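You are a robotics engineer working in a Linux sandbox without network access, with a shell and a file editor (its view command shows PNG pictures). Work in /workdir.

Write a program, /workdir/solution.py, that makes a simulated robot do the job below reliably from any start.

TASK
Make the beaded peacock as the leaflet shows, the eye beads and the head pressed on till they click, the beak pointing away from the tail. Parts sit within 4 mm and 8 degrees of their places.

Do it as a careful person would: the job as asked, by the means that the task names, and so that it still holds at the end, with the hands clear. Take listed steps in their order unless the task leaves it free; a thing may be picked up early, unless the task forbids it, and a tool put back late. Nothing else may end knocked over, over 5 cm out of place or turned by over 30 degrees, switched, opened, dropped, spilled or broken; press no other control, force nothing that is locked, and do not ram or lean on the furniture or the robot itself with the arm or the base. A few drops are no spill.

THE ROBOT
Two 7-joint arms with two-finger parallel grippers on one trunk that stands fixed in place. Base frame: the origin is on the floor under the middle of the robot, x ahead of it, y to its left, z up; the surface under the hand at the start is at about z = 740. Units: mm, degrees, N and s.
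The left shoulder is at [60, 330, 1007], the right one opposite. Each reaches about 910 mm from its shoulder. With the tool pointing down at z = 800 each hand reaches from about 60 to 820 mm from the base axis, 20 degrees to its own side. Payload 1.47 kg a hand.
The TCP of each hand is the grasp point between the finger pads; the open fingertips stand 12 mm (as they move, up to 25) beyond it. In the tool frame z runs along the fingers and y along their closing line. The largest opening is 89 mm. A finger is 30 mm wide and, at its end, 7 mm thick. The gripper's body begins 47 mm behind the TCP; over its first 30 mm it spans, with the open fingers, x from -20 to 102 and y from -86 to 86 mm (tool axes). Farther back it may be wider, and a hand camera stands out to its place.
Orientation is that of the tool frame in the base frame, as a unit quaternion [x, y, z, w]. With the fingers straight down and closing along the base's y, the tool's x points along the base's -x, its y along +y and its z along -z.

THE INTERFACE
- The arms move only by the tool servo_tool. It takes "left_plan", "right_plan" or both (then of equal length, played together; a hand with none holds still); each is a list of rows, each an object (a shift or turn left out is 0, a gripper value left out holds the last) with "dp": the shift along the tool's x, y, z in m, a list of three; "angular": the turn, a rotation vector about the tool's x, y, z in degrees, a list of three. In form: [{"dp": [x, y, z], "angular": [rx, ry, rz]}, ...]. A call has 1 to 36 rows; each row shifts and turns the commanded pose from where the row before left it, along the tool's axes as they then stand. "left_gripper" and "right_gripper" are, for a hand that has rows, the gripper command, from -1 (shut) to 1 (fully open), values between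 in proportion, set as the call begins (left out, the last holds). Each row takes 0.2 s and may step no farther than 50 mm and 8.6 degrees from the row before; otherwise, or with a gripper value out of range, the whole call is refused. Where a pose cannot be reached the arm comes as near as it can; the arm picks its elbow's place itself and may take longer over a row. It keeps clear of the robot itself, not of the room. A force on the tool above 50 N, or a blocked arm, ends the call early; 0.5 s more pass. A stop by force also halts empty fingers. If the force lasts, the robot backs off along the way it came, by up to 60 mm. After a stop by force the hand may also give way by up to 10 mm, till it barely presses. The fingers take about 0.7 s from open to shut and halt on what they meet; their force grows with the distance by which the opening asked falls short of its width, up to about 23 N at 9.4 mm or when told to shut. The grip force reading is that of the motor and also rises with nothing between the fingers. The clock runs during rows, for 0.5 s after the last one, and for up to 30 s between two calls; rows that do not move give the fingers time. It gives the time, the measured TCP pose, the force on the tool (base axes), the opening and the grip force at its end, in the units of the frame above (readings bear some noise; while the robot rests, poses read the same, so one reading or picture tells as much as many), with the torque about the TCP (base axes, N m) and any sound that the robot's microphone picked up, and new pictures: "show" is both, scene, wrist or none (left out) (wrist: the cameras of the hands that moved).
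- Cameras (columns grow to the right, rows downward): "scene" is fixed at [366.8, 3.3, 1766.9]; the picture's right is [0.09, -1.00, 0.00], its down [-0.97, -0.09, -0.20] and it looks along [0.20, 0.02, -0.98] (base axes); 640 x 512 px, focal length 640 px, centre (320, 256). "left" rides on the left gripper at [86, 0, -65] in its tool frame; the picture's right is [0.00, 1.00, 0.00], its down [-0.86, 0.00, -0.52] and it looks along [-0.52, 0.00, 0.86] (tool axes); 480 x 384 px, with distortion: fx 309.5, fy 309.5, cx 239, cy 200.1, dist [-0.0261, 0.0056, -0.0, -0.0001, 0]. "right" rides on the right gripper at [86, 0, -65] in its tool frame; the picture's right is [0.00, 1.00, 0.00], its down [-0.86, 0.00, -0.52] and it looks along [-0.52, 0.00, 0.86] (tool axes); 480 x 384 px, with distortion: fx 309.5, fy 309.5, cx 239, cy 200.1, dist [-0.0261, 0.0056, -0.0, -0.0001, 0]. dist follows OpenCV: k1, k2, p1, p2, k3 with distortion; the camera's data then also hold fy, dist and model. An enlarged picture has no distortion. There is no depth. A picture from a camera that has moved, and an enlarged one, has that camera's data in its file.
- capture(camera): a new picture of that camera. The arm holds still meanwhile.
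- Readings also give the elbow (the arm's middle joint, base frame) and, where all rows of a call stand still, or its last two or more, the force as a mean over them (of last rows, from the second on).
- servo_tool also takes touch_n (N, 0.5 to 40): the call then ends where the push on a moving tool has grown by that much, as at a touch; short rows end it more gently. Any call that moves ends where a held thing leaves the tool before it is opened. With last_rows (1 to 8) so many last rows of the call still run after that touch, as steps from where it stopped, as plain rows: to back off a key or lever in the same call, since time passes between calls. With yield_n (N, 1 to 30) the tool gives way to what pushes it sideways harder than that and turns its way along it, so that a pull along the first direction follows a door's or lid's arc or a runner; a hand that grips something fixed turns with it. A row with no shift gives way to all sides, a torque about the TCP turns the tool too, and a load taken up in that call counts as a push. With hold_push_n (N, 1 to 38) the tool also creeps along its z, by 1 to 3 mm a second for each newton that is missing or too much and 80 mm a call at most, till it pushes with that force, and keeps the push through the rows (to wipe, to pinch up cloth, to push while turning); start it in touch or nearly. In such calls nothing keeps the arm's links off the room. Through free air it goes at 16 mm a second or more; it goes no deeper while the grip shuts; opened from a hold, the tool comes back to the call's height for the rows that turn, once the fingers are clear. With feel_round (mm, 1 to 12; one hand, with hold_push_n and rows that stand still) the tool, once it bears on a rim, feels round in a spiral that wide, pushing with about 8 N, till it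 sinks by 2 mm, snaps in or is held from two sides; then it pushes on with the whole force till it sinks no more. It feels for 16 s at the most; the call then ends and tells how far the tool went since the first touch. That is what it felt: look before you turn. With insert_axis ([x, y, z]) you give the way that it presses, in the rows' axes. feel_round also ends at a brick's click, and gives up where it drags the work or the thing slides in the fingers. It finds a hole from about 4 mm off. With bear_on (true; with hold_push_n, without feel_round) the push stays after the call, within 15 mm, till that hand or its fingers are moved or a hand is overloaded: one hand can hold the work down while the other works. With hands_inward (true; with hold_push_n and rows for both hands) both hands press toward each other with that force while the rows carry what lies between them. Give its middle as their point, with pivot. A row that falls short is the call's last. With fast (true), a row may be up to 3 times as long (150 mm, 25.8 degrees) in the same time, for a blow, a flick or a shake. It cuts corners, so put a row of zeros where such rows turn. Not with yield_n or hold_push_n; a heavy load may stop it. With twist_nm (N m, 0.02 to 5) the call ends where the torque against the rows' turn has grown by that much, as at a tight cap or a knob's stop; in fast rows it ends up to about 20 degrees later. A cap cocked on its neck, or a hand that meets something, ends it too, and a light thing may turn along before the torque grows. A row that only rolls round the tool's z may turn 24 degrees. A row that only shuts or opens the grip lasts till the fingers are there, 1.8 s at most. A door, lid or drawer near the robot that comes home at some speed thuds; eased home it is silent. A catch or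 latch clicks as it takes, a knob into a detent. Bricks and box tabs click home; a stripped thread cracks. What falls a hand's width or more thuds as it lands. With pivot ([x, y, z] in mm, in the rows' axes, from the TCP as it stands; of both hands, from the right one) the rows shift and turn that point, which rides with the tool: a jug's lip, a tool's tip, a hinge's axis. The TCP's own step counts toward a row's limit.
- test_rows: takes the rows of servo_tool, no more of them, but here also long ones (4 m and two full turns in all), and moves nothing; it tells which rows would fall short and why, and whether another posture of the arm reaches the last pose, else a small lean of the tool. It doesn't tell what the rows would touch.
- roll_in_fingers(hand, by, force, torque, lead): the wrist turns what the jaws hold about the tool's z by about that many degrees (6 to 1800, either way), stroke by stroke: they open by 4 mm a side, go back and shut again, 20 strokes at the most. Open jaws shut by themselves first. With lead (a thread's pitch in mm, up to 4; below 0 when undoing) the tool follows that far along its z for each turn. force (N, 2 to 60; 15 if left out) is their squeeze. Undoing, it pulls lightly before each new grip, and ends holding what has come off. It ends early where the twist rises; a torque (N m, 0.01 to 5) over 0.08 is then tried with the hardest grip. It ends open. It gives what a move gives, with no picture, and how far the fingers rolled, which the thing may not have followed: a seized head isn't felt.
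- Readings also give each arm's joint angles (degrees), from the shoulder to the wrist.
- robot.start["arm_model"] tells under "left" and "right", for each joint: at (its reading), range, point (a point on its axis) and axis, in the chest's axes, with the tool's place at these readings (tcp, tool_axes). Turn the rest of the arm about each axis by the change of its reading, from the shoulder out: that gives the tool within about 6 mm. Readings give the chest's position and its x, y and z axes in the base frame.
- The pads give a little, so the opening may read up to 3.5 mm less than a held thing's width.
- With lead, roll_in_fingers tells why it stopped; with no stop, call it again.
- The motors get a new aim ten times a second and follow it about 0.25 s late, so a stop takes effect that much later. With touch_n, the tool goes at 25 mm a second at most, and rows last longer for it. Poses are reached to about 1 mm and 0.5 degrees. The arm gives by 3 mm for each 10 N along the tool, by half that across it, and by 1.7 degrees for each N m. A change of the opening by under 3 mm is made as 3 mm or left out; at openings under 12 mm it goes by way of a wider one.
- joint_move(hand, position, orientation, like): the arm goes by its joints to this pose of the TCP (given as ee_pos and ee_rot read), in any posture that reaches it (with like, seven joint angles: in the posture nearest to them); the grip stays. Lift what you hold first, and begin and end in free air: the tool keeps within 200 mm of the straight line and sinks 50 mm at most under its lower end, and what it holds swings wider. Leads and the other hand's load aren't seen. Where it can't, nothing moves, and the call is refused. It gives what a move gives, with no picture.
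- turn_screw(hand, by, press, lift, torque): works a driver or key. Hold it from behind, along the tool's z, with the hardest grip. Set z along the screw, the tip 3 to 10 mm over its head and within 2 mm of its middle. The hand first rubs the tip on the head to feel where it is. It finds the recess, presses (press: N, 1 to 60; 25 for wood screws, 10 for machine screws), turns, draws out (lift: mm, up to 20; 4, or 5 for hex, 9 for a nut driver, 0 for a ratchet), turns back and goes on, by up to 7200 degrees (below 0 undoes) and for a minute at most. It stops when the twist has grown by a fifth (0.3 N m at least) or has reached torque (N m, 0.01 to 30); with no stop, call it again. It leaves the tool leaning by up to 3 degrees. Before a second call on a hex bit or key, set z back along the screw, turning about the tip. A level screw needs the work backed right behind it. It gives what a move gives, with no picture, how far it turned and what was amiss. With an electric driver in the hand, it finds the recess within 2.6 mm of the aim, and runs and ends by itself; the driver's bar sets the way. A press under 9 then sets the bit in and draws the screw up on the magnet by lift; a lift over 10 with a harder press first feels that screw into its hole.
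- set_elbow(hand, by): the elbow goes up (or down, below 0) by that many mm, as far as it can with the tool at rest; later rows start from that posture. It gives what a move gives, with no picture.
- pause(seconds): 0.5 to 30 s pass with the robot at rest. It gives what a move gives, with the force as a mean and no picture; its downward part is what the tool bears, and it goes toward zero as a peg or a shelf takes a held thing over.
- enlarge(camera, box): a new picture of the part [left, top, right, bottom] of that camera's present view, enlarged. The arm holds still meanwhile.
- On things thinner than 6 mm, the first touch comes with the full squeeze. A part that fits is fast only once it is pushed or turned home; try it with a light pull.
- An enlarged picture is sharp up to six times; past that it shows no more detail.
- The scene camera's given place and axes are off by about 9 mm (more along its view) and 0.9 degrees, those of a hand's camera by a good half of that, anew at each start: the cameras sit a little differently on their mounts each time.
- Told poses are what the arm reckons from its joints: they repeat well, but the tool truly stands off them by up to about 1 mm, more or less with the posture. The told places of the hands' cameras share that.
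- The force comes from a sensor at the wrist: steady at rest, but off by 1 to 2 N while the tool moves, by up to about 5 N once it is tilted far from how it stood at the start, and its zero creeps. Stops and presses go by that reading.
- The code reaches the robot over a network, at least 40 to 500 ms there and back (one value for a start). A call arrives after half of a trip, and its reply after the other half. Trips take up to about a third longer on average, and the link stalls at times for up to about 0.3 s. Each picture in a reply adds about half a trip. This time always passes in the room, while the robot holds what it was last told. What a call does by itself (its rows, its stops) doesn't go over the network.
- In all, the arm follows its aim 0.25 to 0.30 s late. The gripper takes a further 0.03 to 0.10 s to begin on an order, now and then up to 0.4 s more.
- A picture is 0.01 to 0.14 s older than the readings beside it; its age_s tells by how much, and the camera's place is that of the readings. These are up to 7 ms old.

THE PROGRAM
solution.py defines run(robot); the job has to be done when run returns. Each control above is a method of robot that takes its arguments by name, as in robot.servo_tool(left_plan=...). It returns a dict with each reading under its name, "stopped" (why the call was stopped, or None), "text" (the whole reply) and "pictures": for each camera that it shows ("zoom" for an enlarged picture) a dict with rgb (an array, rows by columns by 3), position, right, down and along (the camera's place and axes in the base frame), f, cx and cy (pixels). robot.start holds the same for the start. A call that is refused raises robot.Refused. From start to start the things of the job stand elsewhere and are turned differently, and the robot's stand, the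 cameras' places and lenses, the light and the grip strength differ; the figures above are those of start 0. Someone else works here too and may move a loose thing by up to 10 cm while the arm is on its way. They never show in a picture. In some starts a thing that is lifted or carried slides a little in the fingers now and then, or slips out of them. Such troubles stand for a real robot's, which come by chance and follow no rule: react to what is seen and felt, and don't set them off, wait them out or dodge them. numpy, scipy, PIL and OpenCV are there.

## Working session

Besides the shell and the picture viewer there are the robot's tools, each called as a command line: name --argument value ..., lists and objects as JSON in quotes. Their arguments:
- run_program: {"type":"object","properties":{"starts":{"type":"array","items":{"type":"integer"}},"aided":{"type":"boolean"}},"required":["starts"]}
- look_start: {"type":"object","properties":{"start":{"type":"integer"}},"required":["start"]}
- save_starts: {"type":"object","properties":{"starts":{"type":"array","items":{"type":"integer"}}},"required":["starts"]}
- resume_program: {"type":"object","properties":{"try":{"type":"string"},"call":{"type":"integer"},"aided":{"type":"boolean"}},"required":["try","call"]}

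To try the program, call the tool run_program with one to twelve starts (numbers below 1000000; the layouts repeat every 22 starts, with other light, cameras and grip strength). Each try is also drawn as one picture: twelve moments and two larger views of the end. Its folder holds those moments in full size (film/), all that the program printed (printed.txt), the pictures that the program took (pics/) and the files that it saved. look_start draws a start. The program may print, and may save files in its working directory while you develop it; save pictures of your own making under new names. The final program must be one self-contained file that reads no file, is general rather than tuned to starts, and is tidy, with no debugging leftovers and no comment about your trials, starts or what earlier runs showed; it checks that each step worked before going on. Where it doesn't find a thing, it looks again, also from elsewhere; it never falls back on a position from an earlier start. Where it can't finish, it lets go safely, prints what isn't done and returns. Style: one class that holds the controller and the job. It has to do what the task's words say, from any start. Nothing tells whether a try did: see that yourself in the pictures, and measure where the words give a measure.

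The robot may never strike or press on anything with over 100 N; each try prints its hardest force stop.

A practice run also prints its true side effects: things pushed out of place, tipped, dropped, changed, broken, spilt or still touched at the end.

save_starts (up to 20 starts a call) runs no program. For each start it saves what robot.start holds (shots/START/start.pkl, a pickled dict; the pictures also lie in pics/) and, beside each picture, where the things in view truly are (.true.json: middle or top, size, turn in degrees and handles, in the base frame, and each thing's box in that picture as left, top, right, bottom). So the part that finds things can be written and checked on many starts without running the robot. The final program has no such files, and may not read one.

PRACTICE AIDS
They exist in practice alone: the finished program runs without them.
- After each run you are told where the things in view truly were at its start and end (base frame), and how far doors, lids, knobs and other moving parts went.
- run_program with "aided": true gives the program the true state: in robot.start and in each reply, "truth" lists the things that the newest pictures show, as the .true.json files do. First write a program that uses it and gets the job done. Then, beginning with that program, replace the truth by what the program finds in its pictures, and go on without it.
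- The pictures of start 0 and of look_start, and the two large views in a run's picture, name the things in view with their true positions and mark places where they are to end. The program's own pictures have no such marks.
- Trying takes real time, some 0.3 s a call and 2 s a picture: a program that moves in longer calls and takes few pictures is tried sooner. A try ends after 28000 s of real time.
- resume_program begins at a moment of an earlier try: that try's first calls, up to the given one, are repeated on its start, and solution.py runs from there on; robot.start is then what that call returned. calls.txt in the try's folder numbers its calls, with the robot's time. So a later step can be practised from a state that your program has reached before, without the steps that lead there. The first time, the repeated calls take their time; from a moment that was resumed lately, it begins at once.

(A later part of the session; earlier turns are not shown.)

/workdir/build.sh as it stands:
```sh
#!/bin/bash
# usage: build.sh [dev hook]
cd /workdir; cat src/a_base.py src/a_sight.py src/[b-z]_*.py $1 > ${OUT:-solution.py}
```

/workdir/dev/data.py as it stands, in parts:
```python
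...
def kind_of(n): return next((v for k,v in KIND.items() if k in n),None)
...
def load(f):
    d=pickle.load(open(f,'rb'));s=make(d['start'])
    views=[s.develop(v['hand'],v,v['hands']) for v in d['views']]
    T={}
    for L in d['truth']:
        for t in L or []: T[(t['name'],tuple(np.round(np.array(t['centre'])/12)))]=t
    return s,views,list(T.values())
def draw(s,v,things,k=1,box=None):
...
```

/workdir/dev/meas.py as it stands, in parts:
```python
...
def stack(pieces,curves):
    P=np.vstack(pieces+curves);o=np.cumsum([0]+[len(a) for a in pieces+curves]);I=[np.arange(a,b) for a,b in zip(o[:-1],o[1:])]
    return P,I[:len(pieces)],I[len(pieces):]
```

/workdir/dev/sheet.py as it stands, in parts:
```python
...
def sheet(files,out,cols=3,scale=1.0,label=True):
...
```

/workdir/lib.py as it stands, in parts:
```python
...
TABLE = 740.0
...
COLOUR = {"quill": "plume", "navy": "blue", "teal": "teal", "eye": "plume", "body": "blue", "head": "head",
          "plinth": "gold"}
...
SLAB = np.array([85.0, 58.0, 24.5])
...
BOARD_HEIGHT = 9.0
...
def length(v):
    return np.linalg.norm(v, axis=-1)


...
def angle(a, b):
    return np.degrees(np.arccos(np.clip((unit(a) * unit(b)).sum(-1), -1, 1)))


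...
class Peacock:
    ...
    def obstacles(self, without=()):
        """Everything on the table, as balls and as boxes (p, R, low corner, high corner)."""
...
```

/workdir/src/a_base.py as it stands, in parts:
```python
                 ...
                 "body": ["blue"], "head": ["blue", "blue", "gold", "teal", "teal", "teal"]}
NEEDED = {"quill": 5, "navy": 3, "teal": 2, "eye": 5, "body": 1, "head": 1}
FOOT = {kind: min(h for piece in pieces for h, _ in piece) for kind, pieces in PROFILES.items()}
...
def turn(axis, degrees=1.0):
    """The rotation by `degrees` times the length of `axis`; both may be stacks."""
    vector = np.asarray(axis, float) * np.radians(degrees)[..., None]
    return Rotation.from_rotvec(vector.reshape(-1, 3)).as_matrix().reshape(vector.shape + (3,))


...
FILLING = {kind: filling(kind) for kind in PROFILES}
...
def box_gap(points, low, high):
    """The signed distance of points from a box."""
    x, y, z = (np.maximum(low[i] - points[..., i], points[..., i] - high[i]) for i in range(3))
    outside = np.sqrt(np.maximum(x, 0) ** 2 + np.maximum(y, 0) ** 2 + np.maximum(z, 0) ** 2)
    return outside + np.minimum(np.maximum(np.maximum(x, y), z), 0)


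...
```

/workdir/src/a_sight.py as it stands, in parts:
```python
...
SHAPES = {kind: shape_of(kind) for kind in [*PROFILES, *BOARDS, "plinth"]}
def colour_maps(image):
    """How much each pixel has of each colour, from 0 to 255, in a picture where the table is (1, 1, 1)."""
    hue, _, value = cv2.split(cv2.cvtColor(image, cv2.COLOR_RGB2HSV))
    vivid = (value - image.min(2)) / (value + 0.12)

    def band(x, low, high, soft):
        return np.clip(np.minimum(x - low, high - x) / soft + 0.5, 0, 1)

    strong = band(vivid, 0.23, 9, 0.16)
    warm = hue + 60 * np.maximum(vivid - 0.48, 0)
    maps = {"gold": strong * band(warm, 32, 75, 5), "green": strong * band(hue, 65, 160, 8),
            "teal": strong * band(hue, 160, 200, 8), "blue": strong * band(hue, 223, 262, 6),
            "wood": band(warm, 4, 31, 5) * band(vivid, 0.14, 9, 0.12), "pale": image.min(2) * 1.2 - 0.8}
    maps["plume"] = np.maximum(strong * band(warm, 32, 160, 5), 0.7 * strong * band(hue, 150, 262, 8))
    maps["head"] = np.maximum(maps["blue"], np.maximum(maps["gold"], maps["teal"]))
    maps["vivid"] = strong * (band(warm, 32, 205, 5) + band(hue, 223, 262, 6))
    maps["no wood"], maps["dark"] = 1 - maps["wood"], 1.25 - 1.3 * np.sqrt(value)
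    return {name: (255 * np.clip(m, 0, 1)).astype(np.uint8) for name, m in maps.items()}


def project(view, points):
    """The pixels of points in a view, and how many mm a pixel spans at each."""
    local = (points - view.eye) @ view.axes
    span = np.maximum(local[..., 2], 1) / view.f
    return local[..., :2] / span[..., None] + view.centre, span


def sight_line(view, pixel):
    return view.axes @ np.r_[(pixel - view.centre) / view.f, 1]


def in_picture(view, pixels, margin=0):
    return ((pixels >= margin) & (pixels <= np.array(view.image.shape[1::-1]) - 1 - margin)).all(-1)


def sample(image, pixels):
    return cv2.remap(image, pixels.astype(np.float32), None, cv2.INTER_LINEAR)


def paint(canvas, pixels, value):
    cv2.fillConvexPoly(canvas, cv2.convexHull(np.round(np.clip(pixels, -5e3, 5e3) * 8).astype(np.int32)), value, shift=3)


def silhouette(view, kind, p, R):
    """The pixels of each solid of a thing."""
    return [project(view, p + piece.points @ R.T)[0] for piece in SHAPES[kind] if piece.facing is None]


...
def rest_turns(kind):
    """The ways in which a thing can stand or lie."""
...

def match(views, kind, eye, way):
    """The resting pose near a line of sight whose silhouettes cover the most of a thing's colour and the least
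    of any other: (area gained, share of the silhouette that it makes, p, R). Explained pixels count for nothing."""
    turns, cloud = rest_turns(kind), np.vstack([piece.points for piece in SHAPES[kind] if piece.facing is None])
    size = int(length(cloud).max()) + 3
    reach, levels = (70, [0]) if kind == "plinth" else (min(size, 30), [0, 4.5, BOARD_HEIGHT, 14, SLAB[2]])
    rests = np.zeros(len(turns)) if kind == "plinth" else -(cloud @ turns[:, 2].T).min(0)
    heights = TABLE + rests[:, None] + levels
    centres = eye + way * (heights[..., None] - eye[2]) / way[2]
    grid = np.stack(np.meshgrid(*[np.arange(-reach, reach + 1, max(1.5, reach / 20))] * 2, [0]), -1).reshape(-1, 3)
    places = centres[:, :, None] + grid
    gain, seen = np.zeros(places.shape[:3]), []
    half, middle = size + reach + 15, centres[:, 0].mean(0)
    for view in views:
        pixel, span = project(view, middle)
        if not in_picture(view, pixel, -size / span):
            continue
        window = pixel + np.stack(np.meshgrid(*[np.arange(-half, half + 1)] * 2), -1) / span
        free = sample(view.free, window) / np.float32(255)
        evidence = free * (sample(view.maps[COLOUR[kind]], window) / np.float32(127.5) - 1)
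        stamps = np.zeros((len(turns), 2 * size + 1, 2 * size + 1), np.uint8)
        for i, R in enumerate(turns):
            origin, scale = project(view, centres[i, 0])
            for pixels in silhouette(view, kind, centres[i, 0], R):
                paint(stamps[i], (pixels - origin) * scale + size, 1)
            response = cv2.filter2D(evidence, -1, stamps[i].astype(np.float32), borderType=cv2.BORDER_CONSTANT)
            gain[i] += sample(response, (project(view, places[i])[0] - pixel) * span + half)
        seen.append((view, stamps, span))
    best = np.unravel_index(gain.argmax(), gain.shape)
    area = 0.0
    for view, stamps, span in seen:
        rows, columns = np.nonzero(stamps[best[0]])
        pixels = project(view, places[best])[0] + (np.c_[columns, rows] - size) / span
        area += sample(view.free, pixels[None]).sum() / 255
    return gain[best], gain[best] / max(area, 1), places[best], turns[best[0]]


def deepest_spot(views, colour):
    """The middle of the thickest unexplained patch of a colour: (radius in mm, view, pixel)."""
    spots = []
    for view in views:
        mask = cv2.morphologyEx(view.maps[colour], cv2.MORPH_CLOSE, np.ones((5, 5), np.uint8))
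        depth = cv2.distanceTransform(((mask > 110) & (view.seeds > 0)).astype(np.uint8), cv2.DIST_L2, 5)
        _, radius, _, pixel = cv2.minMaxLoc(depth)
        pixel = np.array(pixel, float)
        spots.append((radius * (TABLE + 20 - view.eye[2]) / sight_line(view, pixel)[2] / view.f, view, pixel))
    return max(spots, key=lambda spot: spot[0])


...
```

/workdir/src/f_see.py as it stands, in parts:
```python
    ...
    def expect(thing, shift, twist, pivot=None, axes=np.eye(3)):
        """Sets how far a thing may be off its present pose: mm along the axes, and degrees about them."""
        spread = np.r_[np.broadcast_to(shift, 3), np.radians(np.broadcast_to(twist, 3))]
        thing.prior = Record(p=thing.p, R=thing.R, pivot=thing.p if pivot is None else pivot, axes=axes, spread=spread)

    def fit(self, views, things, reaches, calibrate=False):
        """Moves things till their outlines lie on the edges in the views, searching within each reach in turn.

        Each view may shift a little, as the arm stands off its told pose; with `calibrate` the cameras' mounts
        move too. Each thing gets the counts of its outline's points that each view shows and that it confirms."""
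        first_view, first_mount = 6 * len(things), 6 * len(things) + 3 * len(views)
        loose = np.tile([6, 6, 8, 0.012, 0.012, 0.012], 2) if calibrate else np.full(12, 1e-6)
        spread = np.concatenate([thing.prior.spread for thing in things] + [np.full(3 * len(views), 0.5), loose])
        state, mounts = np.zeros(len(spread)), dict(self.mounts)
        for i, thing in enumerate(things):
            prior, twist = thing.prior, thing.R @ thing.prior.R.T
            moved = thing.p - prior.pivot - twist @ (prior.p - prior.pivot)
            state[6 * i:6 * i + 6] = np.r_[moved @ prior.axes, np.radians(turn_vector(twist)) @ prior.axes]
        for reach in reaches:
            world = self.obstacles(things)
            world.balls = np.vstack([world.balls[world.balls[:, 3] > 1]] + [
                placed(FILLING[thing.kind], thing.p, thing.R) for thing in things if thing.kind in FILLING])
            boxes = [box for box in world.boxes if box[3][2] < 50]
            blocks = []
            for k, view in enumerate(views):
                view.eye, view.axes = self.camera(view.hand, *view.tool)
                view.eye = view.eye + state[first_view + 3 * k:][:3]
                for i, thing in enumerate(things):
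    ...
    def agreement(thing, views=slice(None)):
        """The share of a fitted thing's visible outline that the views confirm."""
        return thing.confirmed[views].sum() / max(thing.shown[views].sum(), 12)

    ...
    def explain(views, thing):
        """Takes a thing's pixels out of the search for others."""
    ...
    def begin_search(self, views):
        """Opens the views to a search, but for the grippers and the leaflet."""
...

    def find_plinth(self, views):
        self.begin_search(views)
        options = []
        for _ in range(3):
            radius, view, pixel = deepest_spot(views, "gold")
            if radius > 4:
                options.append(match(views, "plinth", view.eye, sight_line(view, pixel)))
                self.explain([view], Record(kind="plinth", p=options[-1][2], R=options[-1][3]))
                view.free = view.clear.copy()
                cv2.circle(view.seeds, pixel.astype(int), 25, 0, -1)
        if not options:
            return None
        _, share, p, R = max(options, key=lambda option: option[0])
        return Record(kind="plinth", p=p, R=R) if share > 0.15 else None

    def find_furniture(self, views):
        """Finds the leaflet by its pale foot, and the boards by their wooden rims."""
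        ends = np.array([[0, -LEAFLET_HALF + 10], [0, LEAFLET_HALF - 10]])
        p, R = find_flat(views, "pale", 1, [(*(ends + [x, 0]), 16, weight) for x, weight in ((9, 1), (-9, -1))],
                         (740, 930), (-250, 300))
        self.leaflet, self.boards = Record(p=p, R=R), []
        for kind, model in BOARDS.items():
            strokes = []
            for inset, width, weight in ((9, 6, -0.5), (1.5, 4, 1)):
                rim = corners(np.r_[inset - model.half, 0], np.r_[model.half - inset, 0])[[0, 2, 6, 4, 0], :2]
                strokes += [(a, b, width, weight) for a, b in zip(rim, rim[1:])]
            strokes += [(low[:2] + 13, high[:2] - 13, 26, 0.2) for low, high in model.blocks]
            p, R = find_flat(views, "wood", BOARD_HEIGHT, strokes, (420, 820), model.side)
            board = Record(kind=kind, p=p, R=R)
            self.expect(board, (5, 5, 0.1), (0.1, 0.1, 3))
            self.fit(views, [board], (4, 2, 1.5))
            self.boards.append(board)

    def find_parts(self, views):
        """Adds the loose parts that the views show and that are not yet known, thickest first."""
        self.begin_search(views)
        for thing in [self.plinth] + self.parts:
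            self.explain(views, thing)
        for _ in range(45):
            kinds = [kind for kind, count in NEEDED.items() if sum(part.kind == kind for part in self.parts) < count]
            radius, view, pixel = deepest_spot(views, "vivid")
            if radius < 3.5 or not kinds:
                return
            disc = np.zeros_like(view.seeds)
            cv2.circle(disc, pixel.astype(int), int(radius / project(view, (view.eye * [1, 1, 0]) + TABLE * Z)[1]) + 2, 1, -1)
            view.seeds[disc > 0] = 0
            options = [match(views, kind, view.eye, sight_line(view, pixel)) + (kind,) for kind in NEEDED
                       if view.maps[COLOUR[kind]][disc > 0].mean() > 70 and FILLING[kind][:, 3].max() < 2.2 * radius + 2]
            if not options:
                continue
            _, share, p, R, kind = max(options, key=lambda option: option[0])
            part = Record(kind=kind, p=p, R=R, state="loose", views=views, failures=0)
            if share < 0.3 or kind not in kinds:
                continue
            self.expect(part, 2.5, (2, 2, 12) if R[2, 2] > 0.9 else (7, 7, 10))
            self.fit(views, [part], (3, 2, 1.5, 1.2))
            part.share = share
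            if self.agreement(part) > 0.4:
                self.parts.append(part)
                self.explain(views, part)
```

```bash
cd /workdir && head -8 src/b_init.py && python3 - <<'E'
s=open('src/a_sight.py').read()
a=s.index("    turns, cloud = rest_turns(kind)");b=s.index("def deepest_spot")
s=s[:a]+'''    turns, cloud = rest_turns(kind), np.vstack([piece.points for piece in SHAPES[kind] if piece.facing is None])
    if kind == "plinth":
        cell, reach, heights = 2.5, 28, np.full((len(turns), 1), TABLE)
    else:
        cell, reach = 1.0, min(int(length(cloud).max()), 24)
        heights = TABLE - (cloud @ turns[:, 2].T).min(0)[:, None] + [0, 4.5, BOARD_HEIGHT, SLAB[2]]
    size = int(length(cloud).max() / cell) + 2
    centres = eye + way * (heights[..., None] - eye[2]) / way[2]
    grid = np.stack(np.meshgrid(*[cell * np.arange(-reach, reach + 1, 1.5)] * 2, [0]), -1).reshape(-1, 3)
    gain, seen = np.zeros(heights.shape + (len(grid),)), []
    half, middle = size + reach + 15, centres[:, 0].mean(0)
    for view in views:
        pixel, span = project(view, middle)
        span /= cell
        if not in_picture(view, pixel, -size / span / 2):
            continue
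        window = pixel + np.stack(np.meshgrid(*[np.arange(-half, half + 1)] * 2), -1) / span
        free = sample(view.free, window) / np.float32(255)
        evidence = free * (sample(view.maps[COLOUR[kind]], window) / np.float32(127.5) - 1)
        spots = (project(view, centres)[0] - pixel) * span + half
        around = (project(view, middle + grid)[0] - pixel) * span
        stamps = np.zeros((len(turns), 2 * size + 1, 2 * size + 1), np.uint8)
        for i, R in enumerate(turns):
            origin, scale = project(view, centres[i, 0])
            for pixels in silhouette(view, kind, centres[i, 0], R):
                paint(stamps[i], (pixels - origin) * scale / cell + size, 1)
            response = cv2.filter2D(evidence, -1, stamps[i].astype(np.float32), borderType=cv2.BORDER_CONSTANT)
            gain[i] += sample(response, spots[i][:, None] + around)
        seen.append((free, stamps, spots, around))
    i, level, k = np.unravel_index(gain.argmax(), gain.shape)
    area = sum(sample(free, (spots[i, level] + around[k] + np.argwhere(stamps[i])[:, ::-1] - size)[None]).sum()
               for free, stamps, spots, around in seen)
    return gain.max(), gain.max() / max(area, 1), centres[i, level] + grid[k], turns[i]


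'''+s[b:]
open('src/a_sight.py','w').write(s)
s=open('src/f_see.py').read()
a=s.index("    def find_plinth");b=s.index("    def find_furniture")
s=s[:a]+'''    def find_plinth(self, views):
        """The plinth's rough pose, by its gold hub and post, or None."""
        self.begin_search(views)
        for view in views:
            view.free[(view.maps["vivid"] > 110) & (view.maps["gold"] < 110)] = 0
        options = [(0, 0, None, None)]
        for _ in range(4):
            radius, view, pixel = deepest_spot(views, "gold")
            if radius < 4 or max(option[1] for option in options) > 0.5:
                break
            options.append(match(views, "plinth", view.eye, sight_line(view, pixel)))
            cv2.circle(view.seeds, pixel.astype(int), 40, 0, -1)
        _, share, p, R = max(options, key=lambda option: option[0])
        return Record(kind="plinth", p=p, R=R) if share > 0.15 else None

'''+s[b:]
open('src/f_see.py','w').write(s)
E
OUT=lib.py ./build.sh
cat >> dev/data.py <<'E'
yaw=lambda R:np.degrees(np.arctan2(R[1,0],R[0,0])).round(1)
def calibrated(f):
    s,views,T=load(f'/workdir/runs/017_start{f}/survey.pkl');strips=views[:4]+views[7:11]
    s.plinth=s.find_plinth(strips);s.expect(s.plinth,(10,10,.3),(.1,.1,8));s.fit(views,[s.plinth],(14,10,6,3,2,1.5,1),True)
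    return s,views,strips,T
E
cat > /tmp/t.py <<'E'
sys=__import__('sys');sys.path.insert(0,'/workdir/dev')
from data import *
for f in sys.argv[1:]:
    t0=time.time();s,views,strips,T=calibrated(f);t1=time.time();s.find_furniture(strips);t2=time.time();s.find_parts(strips);t3=time.time()
    print(f,'n',len(s.parts),'t %.1f %.1f %.1f'%(t1-t0,t2-t1,t3-t2),'leaflet',s.leaflet.p[:2],yaw(s.leaflet.R),[(t['centre'],t['yaw']) for t in T if 'leaflet' in t['name']],
      'boards',[(b.p[:2]-[t['centre'][:2] for t in T if b.kind in t['name']][0],float(yaw(b.R))) for b in s.boards if any(b.kind in t['name'] for t in T)])
    out=[]
    for t in T:
        k=kind_of(t['name'])
        if k in(None,'plinth'): continue
        c=[p for p in s.parts if p.kind==k and length(p.p-t['centre'])<15]
        if not c: print('   MISSING',k,t['centre'],t['tilt']);continue
        p=c[0];p.ok=1;tilt=angle(p.R[:,2],Z)
        if length(p.p-t['centre'])>(2.2 if k!='head' else 9) or abs(tilt-t['tilt'])>7 or p.share<.55 or s.agreement(p)<.7: print('   ',k,t['centre'],p.p-t['centre'],'tilt',t['tilt'],round(tilt),'share %.2f agree %.2f'%(p.share,s.agreement(p)))
    for p in s.parts:
        if not hasattr(p,'ok'): print('   EXTRA',p.kind,p.p,'share %.2f agree %.2f'%(p.share,s.agreement(p)))
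sheet([draw(s,v,[s.plinth]+s.parts+s.boards,2)[:560,160:900] for v in (strips[1],strips[2],strips[5],strips[6])],'v/s.png',2,1)
E
python3 /tmp/t.py 0 2 3 6 7 8 11 13 16 20 21 19
```

```text
class Peacock:
    """The controller and the job."""

    def __init__(self, robot):
        self.robot, self.now = robot, robot.start
        self.arms = {hand: self.read_arm(hand) for hand in HANDS}
0 n 17 t 2.7 1.2 20.1 leaflet [798. -24.] 0.0 [] boards []
    quill [682.0, 365.0, 799.0] [-1.   0.8  2. ] tilt 2 2 share 0.66 agree 0.70
    quill [682.0, 323.0, 799.0] [-0.3  0.8  2.1] tilt 2 2 share 0.65 agree 0.63
    teal [534.0, 201.0, 757.0] [-0.4  0.2  1. ] tilt 0 1 share 0.58 agree 0.68
    quill [682.0, 197.0, 799.0] [-0.5  0.8  0. ] tilt 2 2 share 0.81 agree 0.58
    navy [612.0, 288.0, 766.0] [-0.3  0.7 -0.7] tilt 0 0 share 0.42 agree 0.87
    eye [743.0, -199.0, 753.0] [-0.7 -0.3  2.1] tilt 92 91 share 0.54 agree 0.76
    eye [596.0, -225.0, 762.0] [ 0.5 -0.6  1.9] tilt 90 91 share 0.46 agree 0.80
    eye [737.0, -235.0, 753.0] [-0.7  1.   0.7] tilt 92 86 share 0.53 agree 0.67
    eye [668.0, -296.0, 762.0] [0.1 0.  1.4] tilt 90 92 share 0.52 agree 0.80
   EXTRA eye [ 521.5 -235.7  755.4] share 0.52 agree 0.80
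   EXTRA head [ 605.9 -140.5  758.3] share 0.65 agree 0.82
2 n 17 t 2.4 1.2 19.9 leaflet [744.  32.] -2.0 [] boards []
    quill [631.0, 315.0, 799.0] [-0.2  0.1 -0. ] tilt 2 2 share 0.59 agree 0.51
    navy [583.0, 339.0, 766.0] [-0.9  0.5  0.3] tilt 0 0 share 0.53 agree 0.75
    quill [632.0, 273.0, 799.0] [-0.8  0.8  0.9] tilt 2 2 share 0.68 agree 0.61
    quill [632.0, 231.0, 799.0] [-0.9  0.4  0.8] tilt 2 1 share 0.84 agree 0.56
    navy [591.0, 183.0, 766.0] [-0.3  0.5 -0.4] tilt 0 0 share 0.41 agree 0.67
    quill [632.0, 189.0, 799.0] [-1.   0.4  1.3] tilt 2 1 share 0.85 agree 0.56
    quill [632.0, 147.0, 799.0] [-0.7  0.2  1.5] tilt 2 1 share 0.84 agree 0.61
    navy [462.0, 167.0, 757.0] [-0.4  0.8  0.9] tilt 0 1 share 0.51 agree 0.72
    eye [696.0, -210.0, 753.0] [-0.8 -0.2  1.6] tilt 92 91 share 0.51 agree 0.64
    eye [470.0, -277.0, 753.0] [-0.7  0.1  0.2] tilt 92 94 share 0.39 agree 0.72
    eye [623.0, -340.0, 762.0] [-0.3 -0.6  0.9] tilt 92 89 share 0.51 agree 0.73
    eye [577.0, -200.0, 769.0] [-0.2 -0.4  0.3] tilt 0 0 share 0.58 agree 0.46
   EXTRA eye [ 680.6 -315.8  754. ] share 0.46 agree 0.64
   EXTRA head [ 469.3 -193.   748.5] share 0.76 agree 0.72
3 n 17 t 1.2 1.2 18.7 leaflet [804.  96.] 4.0 [] boards []
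    quill [681.0, 365.0, 799.0] [ 0.9 -0.3  0.5] tilt 2 1 share 0.86 agree 0.58
    navy [555.0, 179.0, 766.0] [0.3 0.3 0.4] tilt 0 0 share 0.51 agree 0.64
    quill [681.0, 323.0, 799.0] [ 0.9 -0.2  2.1] tilt 2 1 share 0.79 agree 0.55
    teal [630.0, 217.0, 766.0] [ 0.8  0.4 -0.8] tilt 0 0 share 0.47 agree 0.65
    quill [681.0, 281.0, 799.0] [1.2 0.  1.5] tilt 2 2 share 0.85 agree 0.61
    navy [513.0, 277.0, 757.0] [1.  0.3 1.4] tilt 0 0 share 0.37 agree 0.71
    quill [682.0, 239.0, 799.0] [-0.3 -0.1 -0.2] tilt 2 2 share 0.86 agree 0.57
    teal [707.0, 161.0, 757.0] [ 0.1 -0.2  3.4] tilt 0 0 share 0.53 agree 0.61
    quill [682.0, 197.0, 799.0] [ 0.1 -0.2  1.4] tilt 2 1 share 0.91 agree 0.60
    eye [651.0, -260.0, 762.0] [-0.7 -0.5  1.7] tilt 90 91 share 0.53 agree 0.67
    eye [491.0, -216.0, 753.0] [-0.8 -0.6 -0.4] tilt 105 96 share 0.57 agree 0.84
   EXTRA eye [ 549.1 -184.6  763.5] share 0.55 agree 0.77
   EXTRA head [ 729.7 -282.4  751.1] share 0.75 agree 0.58
6 n 17 t 1.3 1.4 17.4 leaflet [808. -34.] 4.0 [] boards []
    quill [681.0, 315.0, 799.0] [ 0.7 -0.6  2.9] tilt 2 1 share 0.68 agree 0.62
    eye [761.0, -286.0, 753.0] [-0.9 -2.4  3.8] tilt 90 86 share 0.51 agree 0.52
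    eye [580.0, -198.0, 762.0] [-0.3 -0.8  1.3] tilt 90 89 share 0.51 agree 0.73
    eye [759.0, -385.0, 753.0] [-4.5 -1.7  8.2] tilt 92 95 share 0.45 agree 0.60
    eye [558.0, -266.0, 762.0] [ 0.1 -0.2  1.1] tilt 90 89 share 0.50 agree 0.72
   EXTRA eye [ 733.  -190.6  753.3] share 0.49 agree 0.69
   EXTRA head [ 518.6 -198.6  751.2] share 0.60 agree 0.57
7 n 17 t 1.1 1.1 13.3 leaflet [768.  22.] 0.0 [] boards []
    quill [631.0, 365.0, 799.0] [-0.2  1.5  2.6] tilt 2 2 share 0.58 agree 0.66
    navy [609.0, 401.0, 757.0] [-0.2  0.9  2.5] tilt 0 0 share 0.65 agree 0.74
    quill [631.0, 323.0, 799.0] [0.4 2.1 0. ] tilt 2 2 share 0.68 agree 0.60
    teal [709.0, 221.0, 757.0] [0.7 1.1 1.9] tilt 0 0 share 0.77 agree 0.87
    quill [631.0, 281.0, 799.0] [1.5 2.5 1.1] tilt 2 1 share 0.65 agree 0.63
    quill [632.0, 239.0, 799.0] [-0.4  1.8  1.8] tilt 2 2 share 0.83 agree 0.58
    quill [632.0, 197.0, 799.0] [-0.4  1.8  1.8] tilt 2 1 share 0.84 agree 0.64
    navy [465.0, 258.0, 757.0] [0.9 0.9 2.9] tilt 0 1 share 0.63 agree 0.84
    eye [684.0, -298.0, 753.0] [-0.8 -0.3  1.4] tilt 105 103 share 0.46 agree 0.71
    eye [653.0, -202.0, 762.0] [-0.3 -0.4  1.2] tilt 90 88 share 0.54 agree 0.74
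    eye [719.0, -244.0, 753.0] [-0.7  0.1  1.9] tilt 90 95 share 0.52 agree 0.73
    eye [430.0, -189.0, 753.0] [-0.7 -0.2  0.6] tilt 105 93 share 0.51 agree 0.72
   EXTRA eye [ 703.2 -160.4  753.6] share 0.48 agree 0.64
   EXTRA head [ 562.5 -209.2  758.2] share 0.67 agree 0.73
8 n 17 t 1.2 0.9 13.9 leaflet [858.   0.] 4.0 [] boards []
    quill [731.0, 315.0, 799.0] [ 1.9 -1.5  0.7] tilt 2 1 share 0.81 agree 0.67
    quill [732.0, 231.0, 799.0] [-0.5 -0.4  2.4] tilt 2 1 share 0.82 agree 0.76
   MISSING quill [732.0, 189.0, 799.0] 2
    quill [732.0, 147.0, 799.0] [-2.4  0.  14. ] tilt 2 1 share 0.87 agree 0.58
    eye [796.0, -186.0, 753.0] [-1.3 -0.6  2.1] tilt 105 94 share 0.47 agree 0.56
    eye [656.0, -310.0, 762.0] [ 0.4 -0.2  0.9] tilt 92 91 share 0.53 agree 0.80
    eye [797.0, -348.0, 753.0] [-1.1 -0.6  3.7] tilt 90 91 share 0.52 agree 0.82
    eye [744.0, -235.0, 762.0] [-0.8 -1.2  2. ] tilt 92 90 share 0.60 agree 0.88
   EXTRA eye [ 750.4 -347.6  762.6] share 0.55 agree 0.77
   EXTRA head [ 624.6 -266.8  758.3] share 0.75 agree 0.83
   EXTRA quill [725.7 189.8 813.6] share 0.87 agree 0.62
11 n 17 t 2.0 1.0 14.5 leaflet [756.  20.] -4.0 [] boards []
    quill [631.0, 365.0, 799.0] [0.3 0.6 0.6] tilt 2 2 share 0.62 agree 0.65
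    quill [631.0, 323.0, 799.0] [0.3 0.3 0.6] tilt 2 2 share 0.64 agree 0.66
    quill [631.0, 281.0, 799.0] [0.9 0.9 0.2] tilt 2 1 share 0.72 agree 0.64
    quill [632.0, 239.0, 799.0] [-0.2  0.2  1.8] tilt 2 1 share 0.83 agree 0.57
    teal [598.0, 401.0, 757.0] [-0.7  0.9  2.2] tilt 0 1 share 0.79 agree 0.78
    quill [632.0, 197.0, 799.0] [-1.   0.2  1.3] tilt 2 1 share 0.85 agree 0.67
    eye [595.0, -272.0, 762.0] [-0.2 -0.   0.5] tilt 90 92 share 0.53 agree 0.76
    eye [693.0, -142.0, 753.0] [ 1.6  4.1 -0.1] tilt 92 90 share 0.51 agree 0.59
    eye [479.0, -221.0, 753.0] [-0.2  0.5  0.3] tilt 90 90 share 0.50 agree 0.81
   EXTRA eye [ 684.8 -226.2  753.2] share 0.53 agree 0.69
   EXTRA head [ 689.8 -276.7  749.3] share 0.75 agree 0.68
13 n 17 t 1.0 1.0 14.2 leaflet [770.  -8.] 4.0 [] boards []
    quill [631.0, 365.0, 799.0] [ 0.8 -0.5  1.1] tilt 2 2 share 0.64 agree 0.69
    quill [631.0, 323.0, 799.0] [ 0.9 -0.6  1.1] tilt 2 2 share 0.69 agree 0.63
    teal [677.0, 241.0, 757.0] [ 0.7  0.  -0. ] tilt 0 1 share 0.51 agree 0.86
    quill [631.0, 281.0, 799.0] [-0.  -1.   0.4] tilt 2 1 share 0.70 agree 0.55
    quill [632.0, 239.0, 799.0] [-0.3 -0.8  2.1] tilt 2 2 share 0.82 agree 0.66
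    quill [632.0, 197.0, 799.0] [-0.4 -0.   1.3] tilt 2 1 share 0.83 agree 0.63
    eye [693.0, -236.0, 753.0] [ 0.6 -0.6  1. ] tilt 90 92 share 0.49 agree 0.67
   EXTRA eye [ 694.7 -284.3  753.4] share 0.49 agree 0.64
   EXTRA head [ 539.4 -208.3  758.3] share 0.65 agree 0.82
16 n 17 t 1.5 1.0 14.4 leaflet [810. -14.] 2.0 [] boards []
    quill [682.0, 223.0, 799.0] [-0.3 -0.3  1.9] tilt 2 1 share 0.82 agree 0.64
    teal [763.0, 165.0, 757.0] [-1.  -0.4  2.8] tilt 0 1 share 0.76 agree 0.88
    quill [682.0, 139.0, 799.0] [-0.2  0.2  2.4] tilt 2 2 share 0.77 agree 0.75
    quill [682.0, 97.0, 799.0] [-0.1 -0.1  2.4] tilt 2 2 share 0.78 agree 0.70
    eye [741.0, -279.0, 753.0] [-1.  -1.6  3.4] tilt 92 87 share 0.55 agree 0.73
    eye [585.0, -331.0, 762.0] [-0.9 -1.1  1.5] tilt 92 93 share 0.53 agree 0.82
    eye [521.0, -306.0, 753.0] [-0.9 -0.4  1.3] tilt 90 91 share 0.50 agree 0.65
    eye [767.0, -370.0, 753.0] [-3.3 -1.9  5.3] tilt 105 91 share 0.56 agree 0.81
   EXTRA eye [ 682.3 -384.5  763.6] share 0.53 agree 0.68
   EXTRA head [ 647.9 -317.4  757.8] share 0.61 agree 0.84
20 n 17 t 1.9 1.0 14.8 leaflet [830.  50.] -2.0 [] boards []
    quill [681.0, 365.0, 799.0] [0.  0.8 2.2] tilt 2 2 share 0.66 agree 0.73
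    quill [681.0, 323.0, 799.0] [0.4 0.8 1.7] tilt 2 1 share 0.65 agree 0.67
    quill [681.0, 281.0, 799.0] [0.4 0.7 1.5] tilt 2 1 share 0.61 agree 0.67
    quill [682.0, 239.0, 799.0] [-0.6  0.3  1. ] tilt 2 2 share 0.76 agree 0.65
    eye [675.0, -246.0, 762.0] [0.6 1.4 1.8] tilt 92 99 share 0.54 agree 0.71
    eye [743.0, -176.0, 753.0] [-0.8  1.   1.2] tilt 92 90 share 0.51 agree 0.67
    eye [547.0, -208.0, 762.0] [-0.3  0.   1. ] tilt 92 91 share 0.54 agree 0.75
    eye [600.0, -202.0, 762.0] [ 0.4 -0.4  1.6] tilt 92 92 share 0.53 agree 0.84
   EXTRA eye [ 667.1 -214.1  763.9] share 0.58 agree 0.71
   EXTRA head [ 733.8 -217.5  751.2] share 0.66 agree 0.59
21 n 17 t 2.0 1.1 13.6 leaflet [846. 180.] -2.0 [] boards []
    quill [751.0, 469.0, 799.0] [10.7 -2.4 -6.1] tilt 2 0 share 0.73 agree 0.79
   MISSING quill [748.0, 427.0, 799.0] 2
    teal [581.0, 424.0, 757.0] [ 0.5 -0.5  2.5] tilt 0 0 share 0.70 agree 0.79
    quill [741.0, 343.0, 799.0] [ 1.3 -1.4  1.4] tilt 2 2 share 0.78 agree 0.82
    eye [805.0, -74.0, 753.0] [ 1.4 -1.4  0.4] tilt 92 92 share 0.51 agree 0.61
    eye [578.0, -133.0, 753.0] [ 0.1 -0.1  0.8] tilt 92 92 share 0.50 agree 0.75
    eye [805.0, -146.0, 753.0] [ 0.9 -0.1  0.9] tilt 90 93 share 0.48 agree 0.75
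   EXTRA eye [728.  -76.  763.4] share 0.56 agree 0.63
   EXTRA head [571.4 -70.6 748.6] share 0.66 agree 0.66
   EXTRA quill [737.2 429.1 813.5] share 0.76 agree 0.55
19 n 17 t 1.6 1.0 15.1 leaflet [764. -34.] -2.0 [] boards []
    quill [631.0, 365.0, 799.0] [0.5 0.1 0.8] tilt 2 2 share 0.57 agree 0.62
    quill [631.0, 323.0, 799.0] [0.4 0.1 0.4] tilt 2 1 share 0.59 agree 0.58
    teal [675.0, 238.0, 757.0] [0.6 0.1 0.8] tilt 0 1 share 0.54 agree 0.74
    quill [631.0, 281.0, 799.0] [1.4 0.5 1. ] tilt 2 2 share 0.64 agree 0.60
    quill [632.0, 239.0, 799.0] [ 0.  -0.3  1. ] tilt 2 2 share 0.79 agree 0.58
    quill [632.0, 197.0, 799.0] [-0.1  0.2  1.4] tilt 2 1 share 0.79 agree 0.57
    eye [653.0, -163.0, 762.0] [-0.2 -0.4 -0.6] tilt 92 90 share 0.47 agree 0.72
    eye [555.0, -173.0, 762.0] [ 0.5 -0.5  0.5] tilt 92 95 share 0.44 agree 0.77
    eye [459.0, -266.0, 753.0] [-0.  -0.9  0.7] tilt 92 90 share 0.42 agree 0.63
    eye [690.0, -286.0, 753.0] [-0.3 -0.2 -0.1] tilt 90 89 share 0.45 agree 0.56
   EXTRA eye [ 471.4 -148.4  753.5] share 0.42 agree 0.59
   EXTRA head [ 581.6 -268.9  756.8] share 0.67 agree 0.70
```

View /workdir/v/s.png

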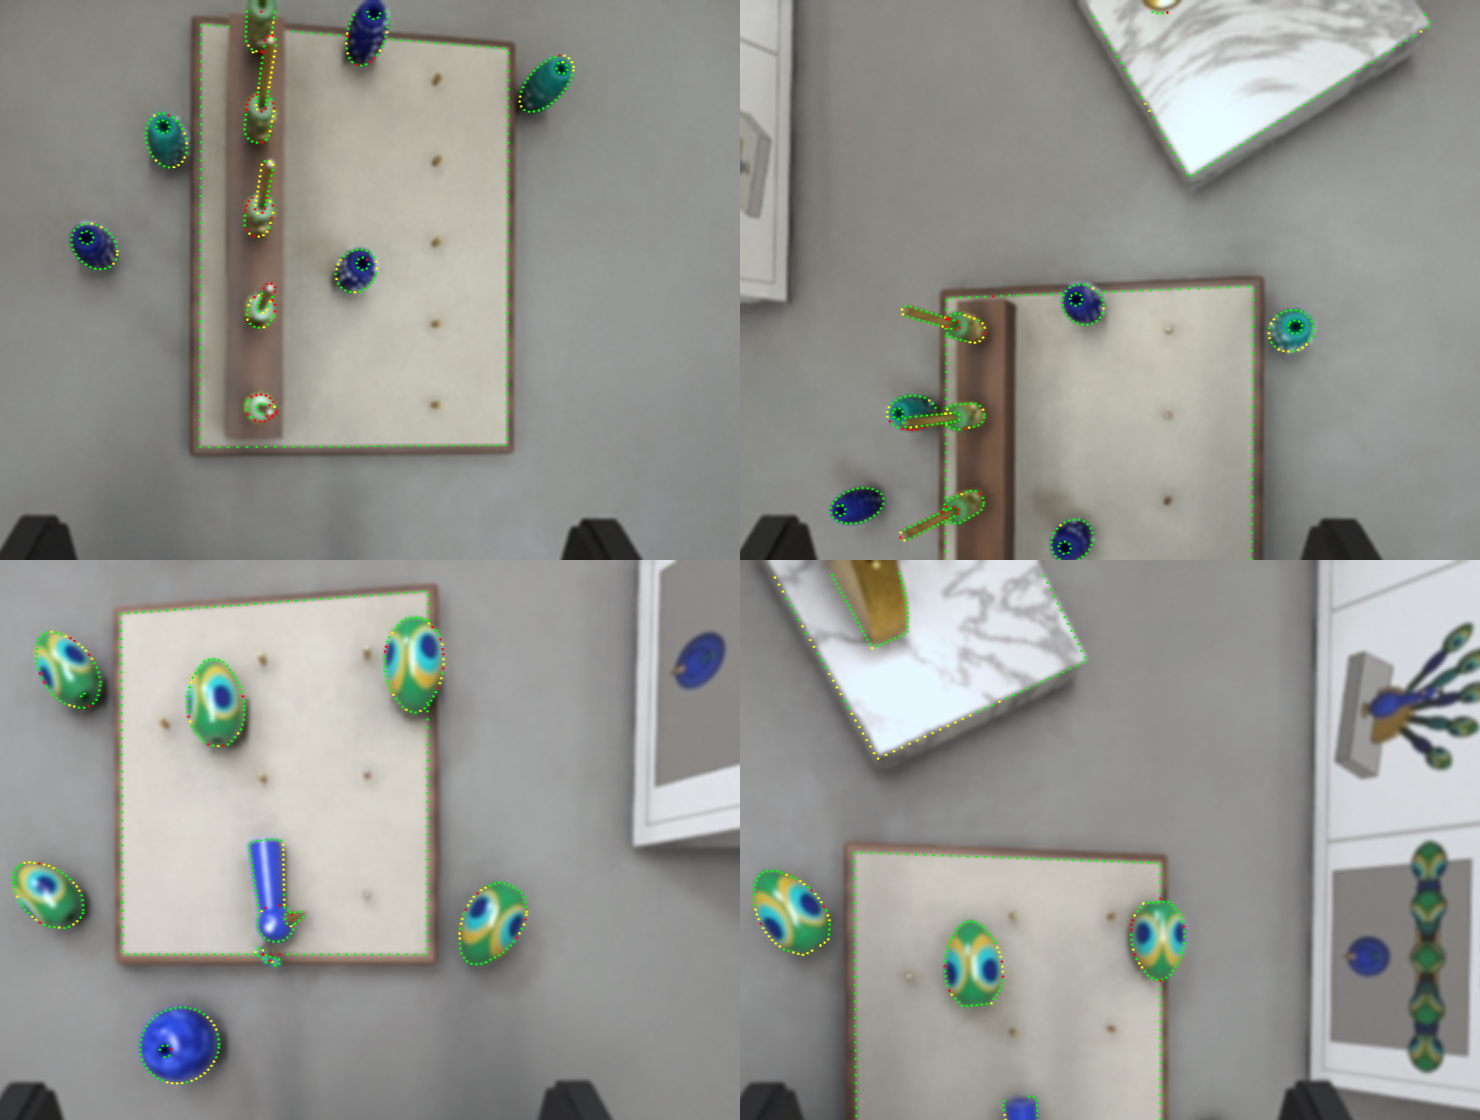

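```bash
cd /workdir && python3 - <<'E'
s=open('src/a_sight.py').read()
a=s.index("def match(");b=s.index("def deepest_spot")
s=s[:a]+'''def floor_under(points, boxes, margin=0.0):
    """The height above the table of what a thing at each point would rest on."""
    heights = [np.where(box_gap((points - p) @ R * [1, 1, 0], low * [1, 1, 0] - 99 * Z, high + 99 * Z) < margin, high[2], 0)
               for p, R, low, high in boxes if R[2, 2] > 0.99 and high[2] < 50]
    return np.max(heights + [0 * points[..., 0]], 0)


def match(views, kind, eye, way, boxes=()):
    """The resting pose near a line of sight whose silhouettes cover the most of a thing's colour and the least
    of any other: (area gained, share of the silhouette that it makes, p, R). Explained pixels count for nothing."""
    turns, cloud = rest_turns(kind), np.vstack([piece.points for piece in SHAPES[kind] if piece.facing is None])
    if kind == "plinth":
        cell, reach, rests, levels = 2.5, 28, np.zeros(len(turns)), np.zeros(1)
    else:
        cell, reach = 1.4, {"quill": 16, "head": 20}.get(kind, 10)
        rests, levels = -(cloud @ turns[:, 2].T).min(0), np.array([0, 4.5, BOARD_HEIGHT, SLAB[2]])
    size = int(length(cloud).max() / cell) + 2
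    centres = eye + way * ((TABLE + rests[:, None] + levels)[..., None] - eye[2]) / way[2]
    grid = np.stack(np.meshgrid(*[cell * np.arange(-reach, reach + 1)] * 2, [0]), -1).reshape(-1, 3)
    gain, seen = np.zeros(centres.shape[:2] + (len(grid),), np.float32), []
    half, middle = size + reach + 10, centres[:, 0].mean(0)
    for view in views:
        pixel, span = project(view, middle)
        span /= cell
        if not in_picture(view, pixel, -size / span / 2):
            continue
        window = pixel + np.stack(np.meshgrid(*[np.arange(-half, half + 1)] * 2), -1) / span
        free = sample(view.free, window) / np.float32(255)
        evidence = free * (sample(view.maps[COLOUR[kind]], window) / np.float32(127.5) - 1)
        spots = np.float32((project(view, centres)[0] - pixel) * span + half)
        around = np.float32((project(view, middle + grid)[0] - pixel) * span)
        stamps = np.zeros((len(turns), 2 * size + 1, 2 * size + 1), np.uint8)
        for i, R in enumerate(turns):
            origin, scale = project(view, centres[i, 0])
            for pixels in silhouette(view, kind, centres[i, 0], R):
                paint(stamps[i], (pixels - origin) * scale / cell + size, 1)
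            response = cv2.filter2D(evidence, -1, stamps[i].astype(np.float32), borderType=cv2.BORDER_CONSTANT)
            gain[i] += sample(response, spots[i][:, None] + around)
        seen.append((free, stamps, spots, around))
    best = gain.argmax(2)
    places, gain = centres + grid[best], gain.max(2)
    low, high = (floor_under(places, boxes, margin) for margin in (-4, 16))
    if kind == "quill":
        low, high = np.minimum(low, BOARD_HEIGHT), np.minimum(high, SLAB[2])
        high[0] = np.minimum(high[0], BOARD_HEIGHT)
    gain -= abs(gain) * np.where((levels < low) | (levels > high), 0.6, 0.06 * (levels != floor_under(places, boxes)))
    i, level = np.unravel_index(gain.argmax(), gain.shape)
    area = sum(sample(free, (spots[i, level] + around[best[i, level]] + np.argwhere(stamps[i])[:, ::-1] - size)[None]).sum()
               for free, stamps, spots, around in seen)
    return gain.max(), gain.max() / max(area, 1), places[i, level], turns[i]


'''+s[b:]
s=s.replace('''    cv2.fillConvexPoly(canvas, cv2.convexHull(np.round(np.clip(pixels, -5e3, 5e3) * 8).astype(np.int32)), value, shift=3)''','''    cv2.fillConvexPoly(canvas, cv2.convexHull((pixels * 8).astype(np.int32)), value, shift=3)''')
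s=s.replace('''    return cv2.remap(image, pixels.astype(np.float32), None, cv2.INTER_LINEAR)''','''    return cv2.remap(image, np.asarray(pixels, np.float32), None, cv2.INTER_LINEAR)''')
s=s.replace('''    maps["plume"] = np.maximum(strong * band(warm, 32, 160, 5), 0.7 * strong * band(hue, 150, 262, 8))''','''    maps["plume"] = strong * np.maximum(band(warm, 32, 160, 5), 0.8 * band(hue, 150, 262, 8))''')
open('src/a_sight.py','w').write(s)
s=open('src/f_see.py').read()
a=s.index("    def find_parts")
s=s[:a]+'''    def find_parts(self, views):
        """Adds the loose parts that the views show and that are not yet known, thickest first."""
        self.begin_search(views)
        for thing in [self.plinth] + [part for part in self.parts if part.state != "held"]:
            self.explain(views, thing)
        boxes = self.obstacles().boxes
        for _ in range(45):
            radius, view, pixel = deepest_spot(views, "vivid")
            if radius < 3.5 or not self.missing():
                return
            disc = np.zeros_like(view.seeds)
            cv2.circle(disc, pixel.astype(int), int(radius * view.f / (view.eye[2] - TABLE)) + 2, 1, -1)
            view.seeds[disc > 0] = 0
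            shares = {name: view.maps[name][disc > 0].mean() for name in ("green", "teal", "blue")}
            colour = "green" if shares["green"] > 30 else max(shares, key=shares.get)
            options = [match(views, kind, view.eye, sight_line(view, pixel), boxes) + (kind,)
                       for kind in SEED_KINDS[colour] if 0.35 < radius / FILLING[kind][:, 3].max() < 2]
            if not options:
                continue
            _, share, p, R, kind = max(options, key=lambda option: option[0])
            if share > 0.2 and kind in self.missing():
                part = Record(kind=kind, p=p, R=R, state="loose", views=views, failures=0, share=share)
                if self.refine(part, views) > 0.4:
                    self.parts.append(part)
                    self.explain(views, part)

    def missing(self):
        return [kind for kind, count in NEEDED.items() if sum(part.kind == kind for part in self.parts) < count]

    def refine(self, part, views):
        """Fits a resting part, an eye bead both ways round; gives the share of its outline that is confirmed."""
        standing, trials = part.R[2, 2] > 0.9, []
        for R in [part.R] + ([turn(Z, 180.0) @ part.R] if part.kind == "eye" and not standing else []):
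            trial = Record(kind=part.kind, p=part.p, R=R)
            self.expect(trial, (3, 3, 0.8), (1.5, 1.5, 15) if standing else (7, 7, 10))
            self.fit(views, [trial], (3, 2, 1.5, 1.2), without=[part])
            trials.append(trial)
        vars(part).update(vars(max(trials, key=self.agreement)))
        return self.agreement(part)
'''
s=s.replace("def fit(self, views, things, reaches, calibrate=False):","def fit(self, views, things, reaches, calibrate=False, without=()):").replace("world = self.obstacles(things)","world = self.obstacles([*things, *without])")
open('src/f_see.py','w').write(s)
s=open('src/a_base.py').read()
s=s.replace('''NEEDED = {''','''SEED_KINDS = {"green": ("eye", "quill"), "teal": ("teal",), "blue": ("navy", "body", "head")}
NEEDED = {''')
open('src/a_base.py','w').write(s)
E
OUT=lib.py ./build.sh
cat > /tmp/t.py <<'E'
sys=__import__('sys');sys.path.insert(0,'/workdir/dev')
from data import *
crops=[]
for f in sys.argv[1:]:
    t0=time.time();s,views,strips,T=calibrated(f);t1=time.time();s.find_furniture(strips);t2=time.time();s.find_parts(strips);t3=time.time()
    print(f,'n',len(s.parts),'t %.1f %.1f %.1f'%(t1-t0,t2-t1,t3-t2),'least share %.2f agree %.2f'%(min(p.share for p in s.parts),min(s.agreement(p) for p in s.parts)))
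    for t in T:
        k=kind_of(t['name'])
        if k in(None,'plinth'): continue
        c=[p for p in s.parts if p.kind==k and length(p.p-t['centre'])<15]
        if not c: print('   MISSING',k,t['centre'],t['tilt']);continue
        p=c[0];tilt=angle(p.R[:,2],Z)
        if length(p.p-t['centre'])>2.8 or abs(tilt-t['tilt'])>7: print('   ',k,t['centre'],p.p-t['centre'],'tilt',t['tilt'],round(tilt),'share %.2f agree %.2f'%(p.share,s.agreement(p)))
    for p in s.parts:
        if p.kind in('eye','head'):
            v=strips[p.shown.argmax()];im=draw(s,v,[p],2.2,(p.p,128));a=(project(v,p.p+FOOT[p.kind]*1.25*p.R[:,2])[0]-project(v,p.p)[0])*2.2+64;cv2.circle(im,a.astype(int),3,(255,0,255),-1);crops.append(im)
sheet(crops,'v/s.png',12,1)
E
python3 /tmp/t.py 0 2 3 6 7 8 11 13 16 19 20 21
```

```text
0 n 17 t 1.9 1.0 4.0 least share 0.38 agree 0.58
    navy [569.0, 157.0, 757.0] [ 0.5 -0.   4.2] tilt 0 0 share 0.53 agree 0.58
2 n 17 t 1.8 0.9 3.8 least share 0.35 agree 0.47
3 n 17 t 0.9 1.0 3.7 least share 0.26 agree 0.53
    teal [707.0, 161.0, 757.0] [ 0.1 -0.4  4.5] tilt 0 0 share 0.45 agree 0.55
    eye [491.0, -216.0, 753.0] [-0.5 -0.5  0.6] tilt 105 97 share 0.58 agree 0.80
6 n 17 t 1.0 0.9 3.8 least share 0.47 agree 0.58
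7 n 17 t 1.0 1.0 3.6 least share 0.47 agree 0.51
    navy [609.0, 401.0, 757.0] [-0.2  0.8  4.2] tilt 0 0 share 0.56 agree 0.72
    quill [631.0, 281.0, 799.0] [1.7 2.5 0.2] tilt 2 1 share 0.59 agree 0.61
    eye [430.0, -189.0, 753.0] [-1.  -0.3  0.8] tilt 105 91 share 0.54 agree 0.72
8 n 17 t 1.2 0.9 3.5 least share 0.46 agree 0.62
    quill [732.0, 189.0, 799.0] [ 3.3 -1.3 -0.1] tilt 2 0 share 0.70 agree 0.77
    eye [796.0, -186.0, 753.0] [-0.4 -0.5  0.7] tilt 105 93 share 0.46 agree 0.62
11 n 17 t 1.8 0.9 3.6 least share 0.53 agree 0.54
13 n 17 t 1.0 1.0 3.5 least share 0.49 agree 0.49
16 n 17 t 1.4 1.0 3.6 least share 0.53 agree 0.64
    eye [767.0, -370.0, 753.0] [-0.5 -1.6  0.9] tilt 105 90 share 0.53 agree 0.72
19 n 17 t 1.1 0.9 3.8 least share 0.44 agree 0.57
    teal [675.0, 238.0, 757.0] [ 0.5 -0.6  4. ] tilt 0 0 share 0.47 agree 0.59
20 n 17 t 1.7 0.9 3.8 least share 0.53 agree 0.57
    teal [532.0, 284.0, 757.0] [-1.1 -0.5  4.3] tilt 0 0 share 0.62 agree 0.60
21 n 17 t 1.8 0.9 3.4 least share 0.51 agree 0.65
    quill [751.0, 469.0, 799.0] [ 4.7 -1.7 -0.2] tilt 2 0 share 0.61 agree 0.74
```

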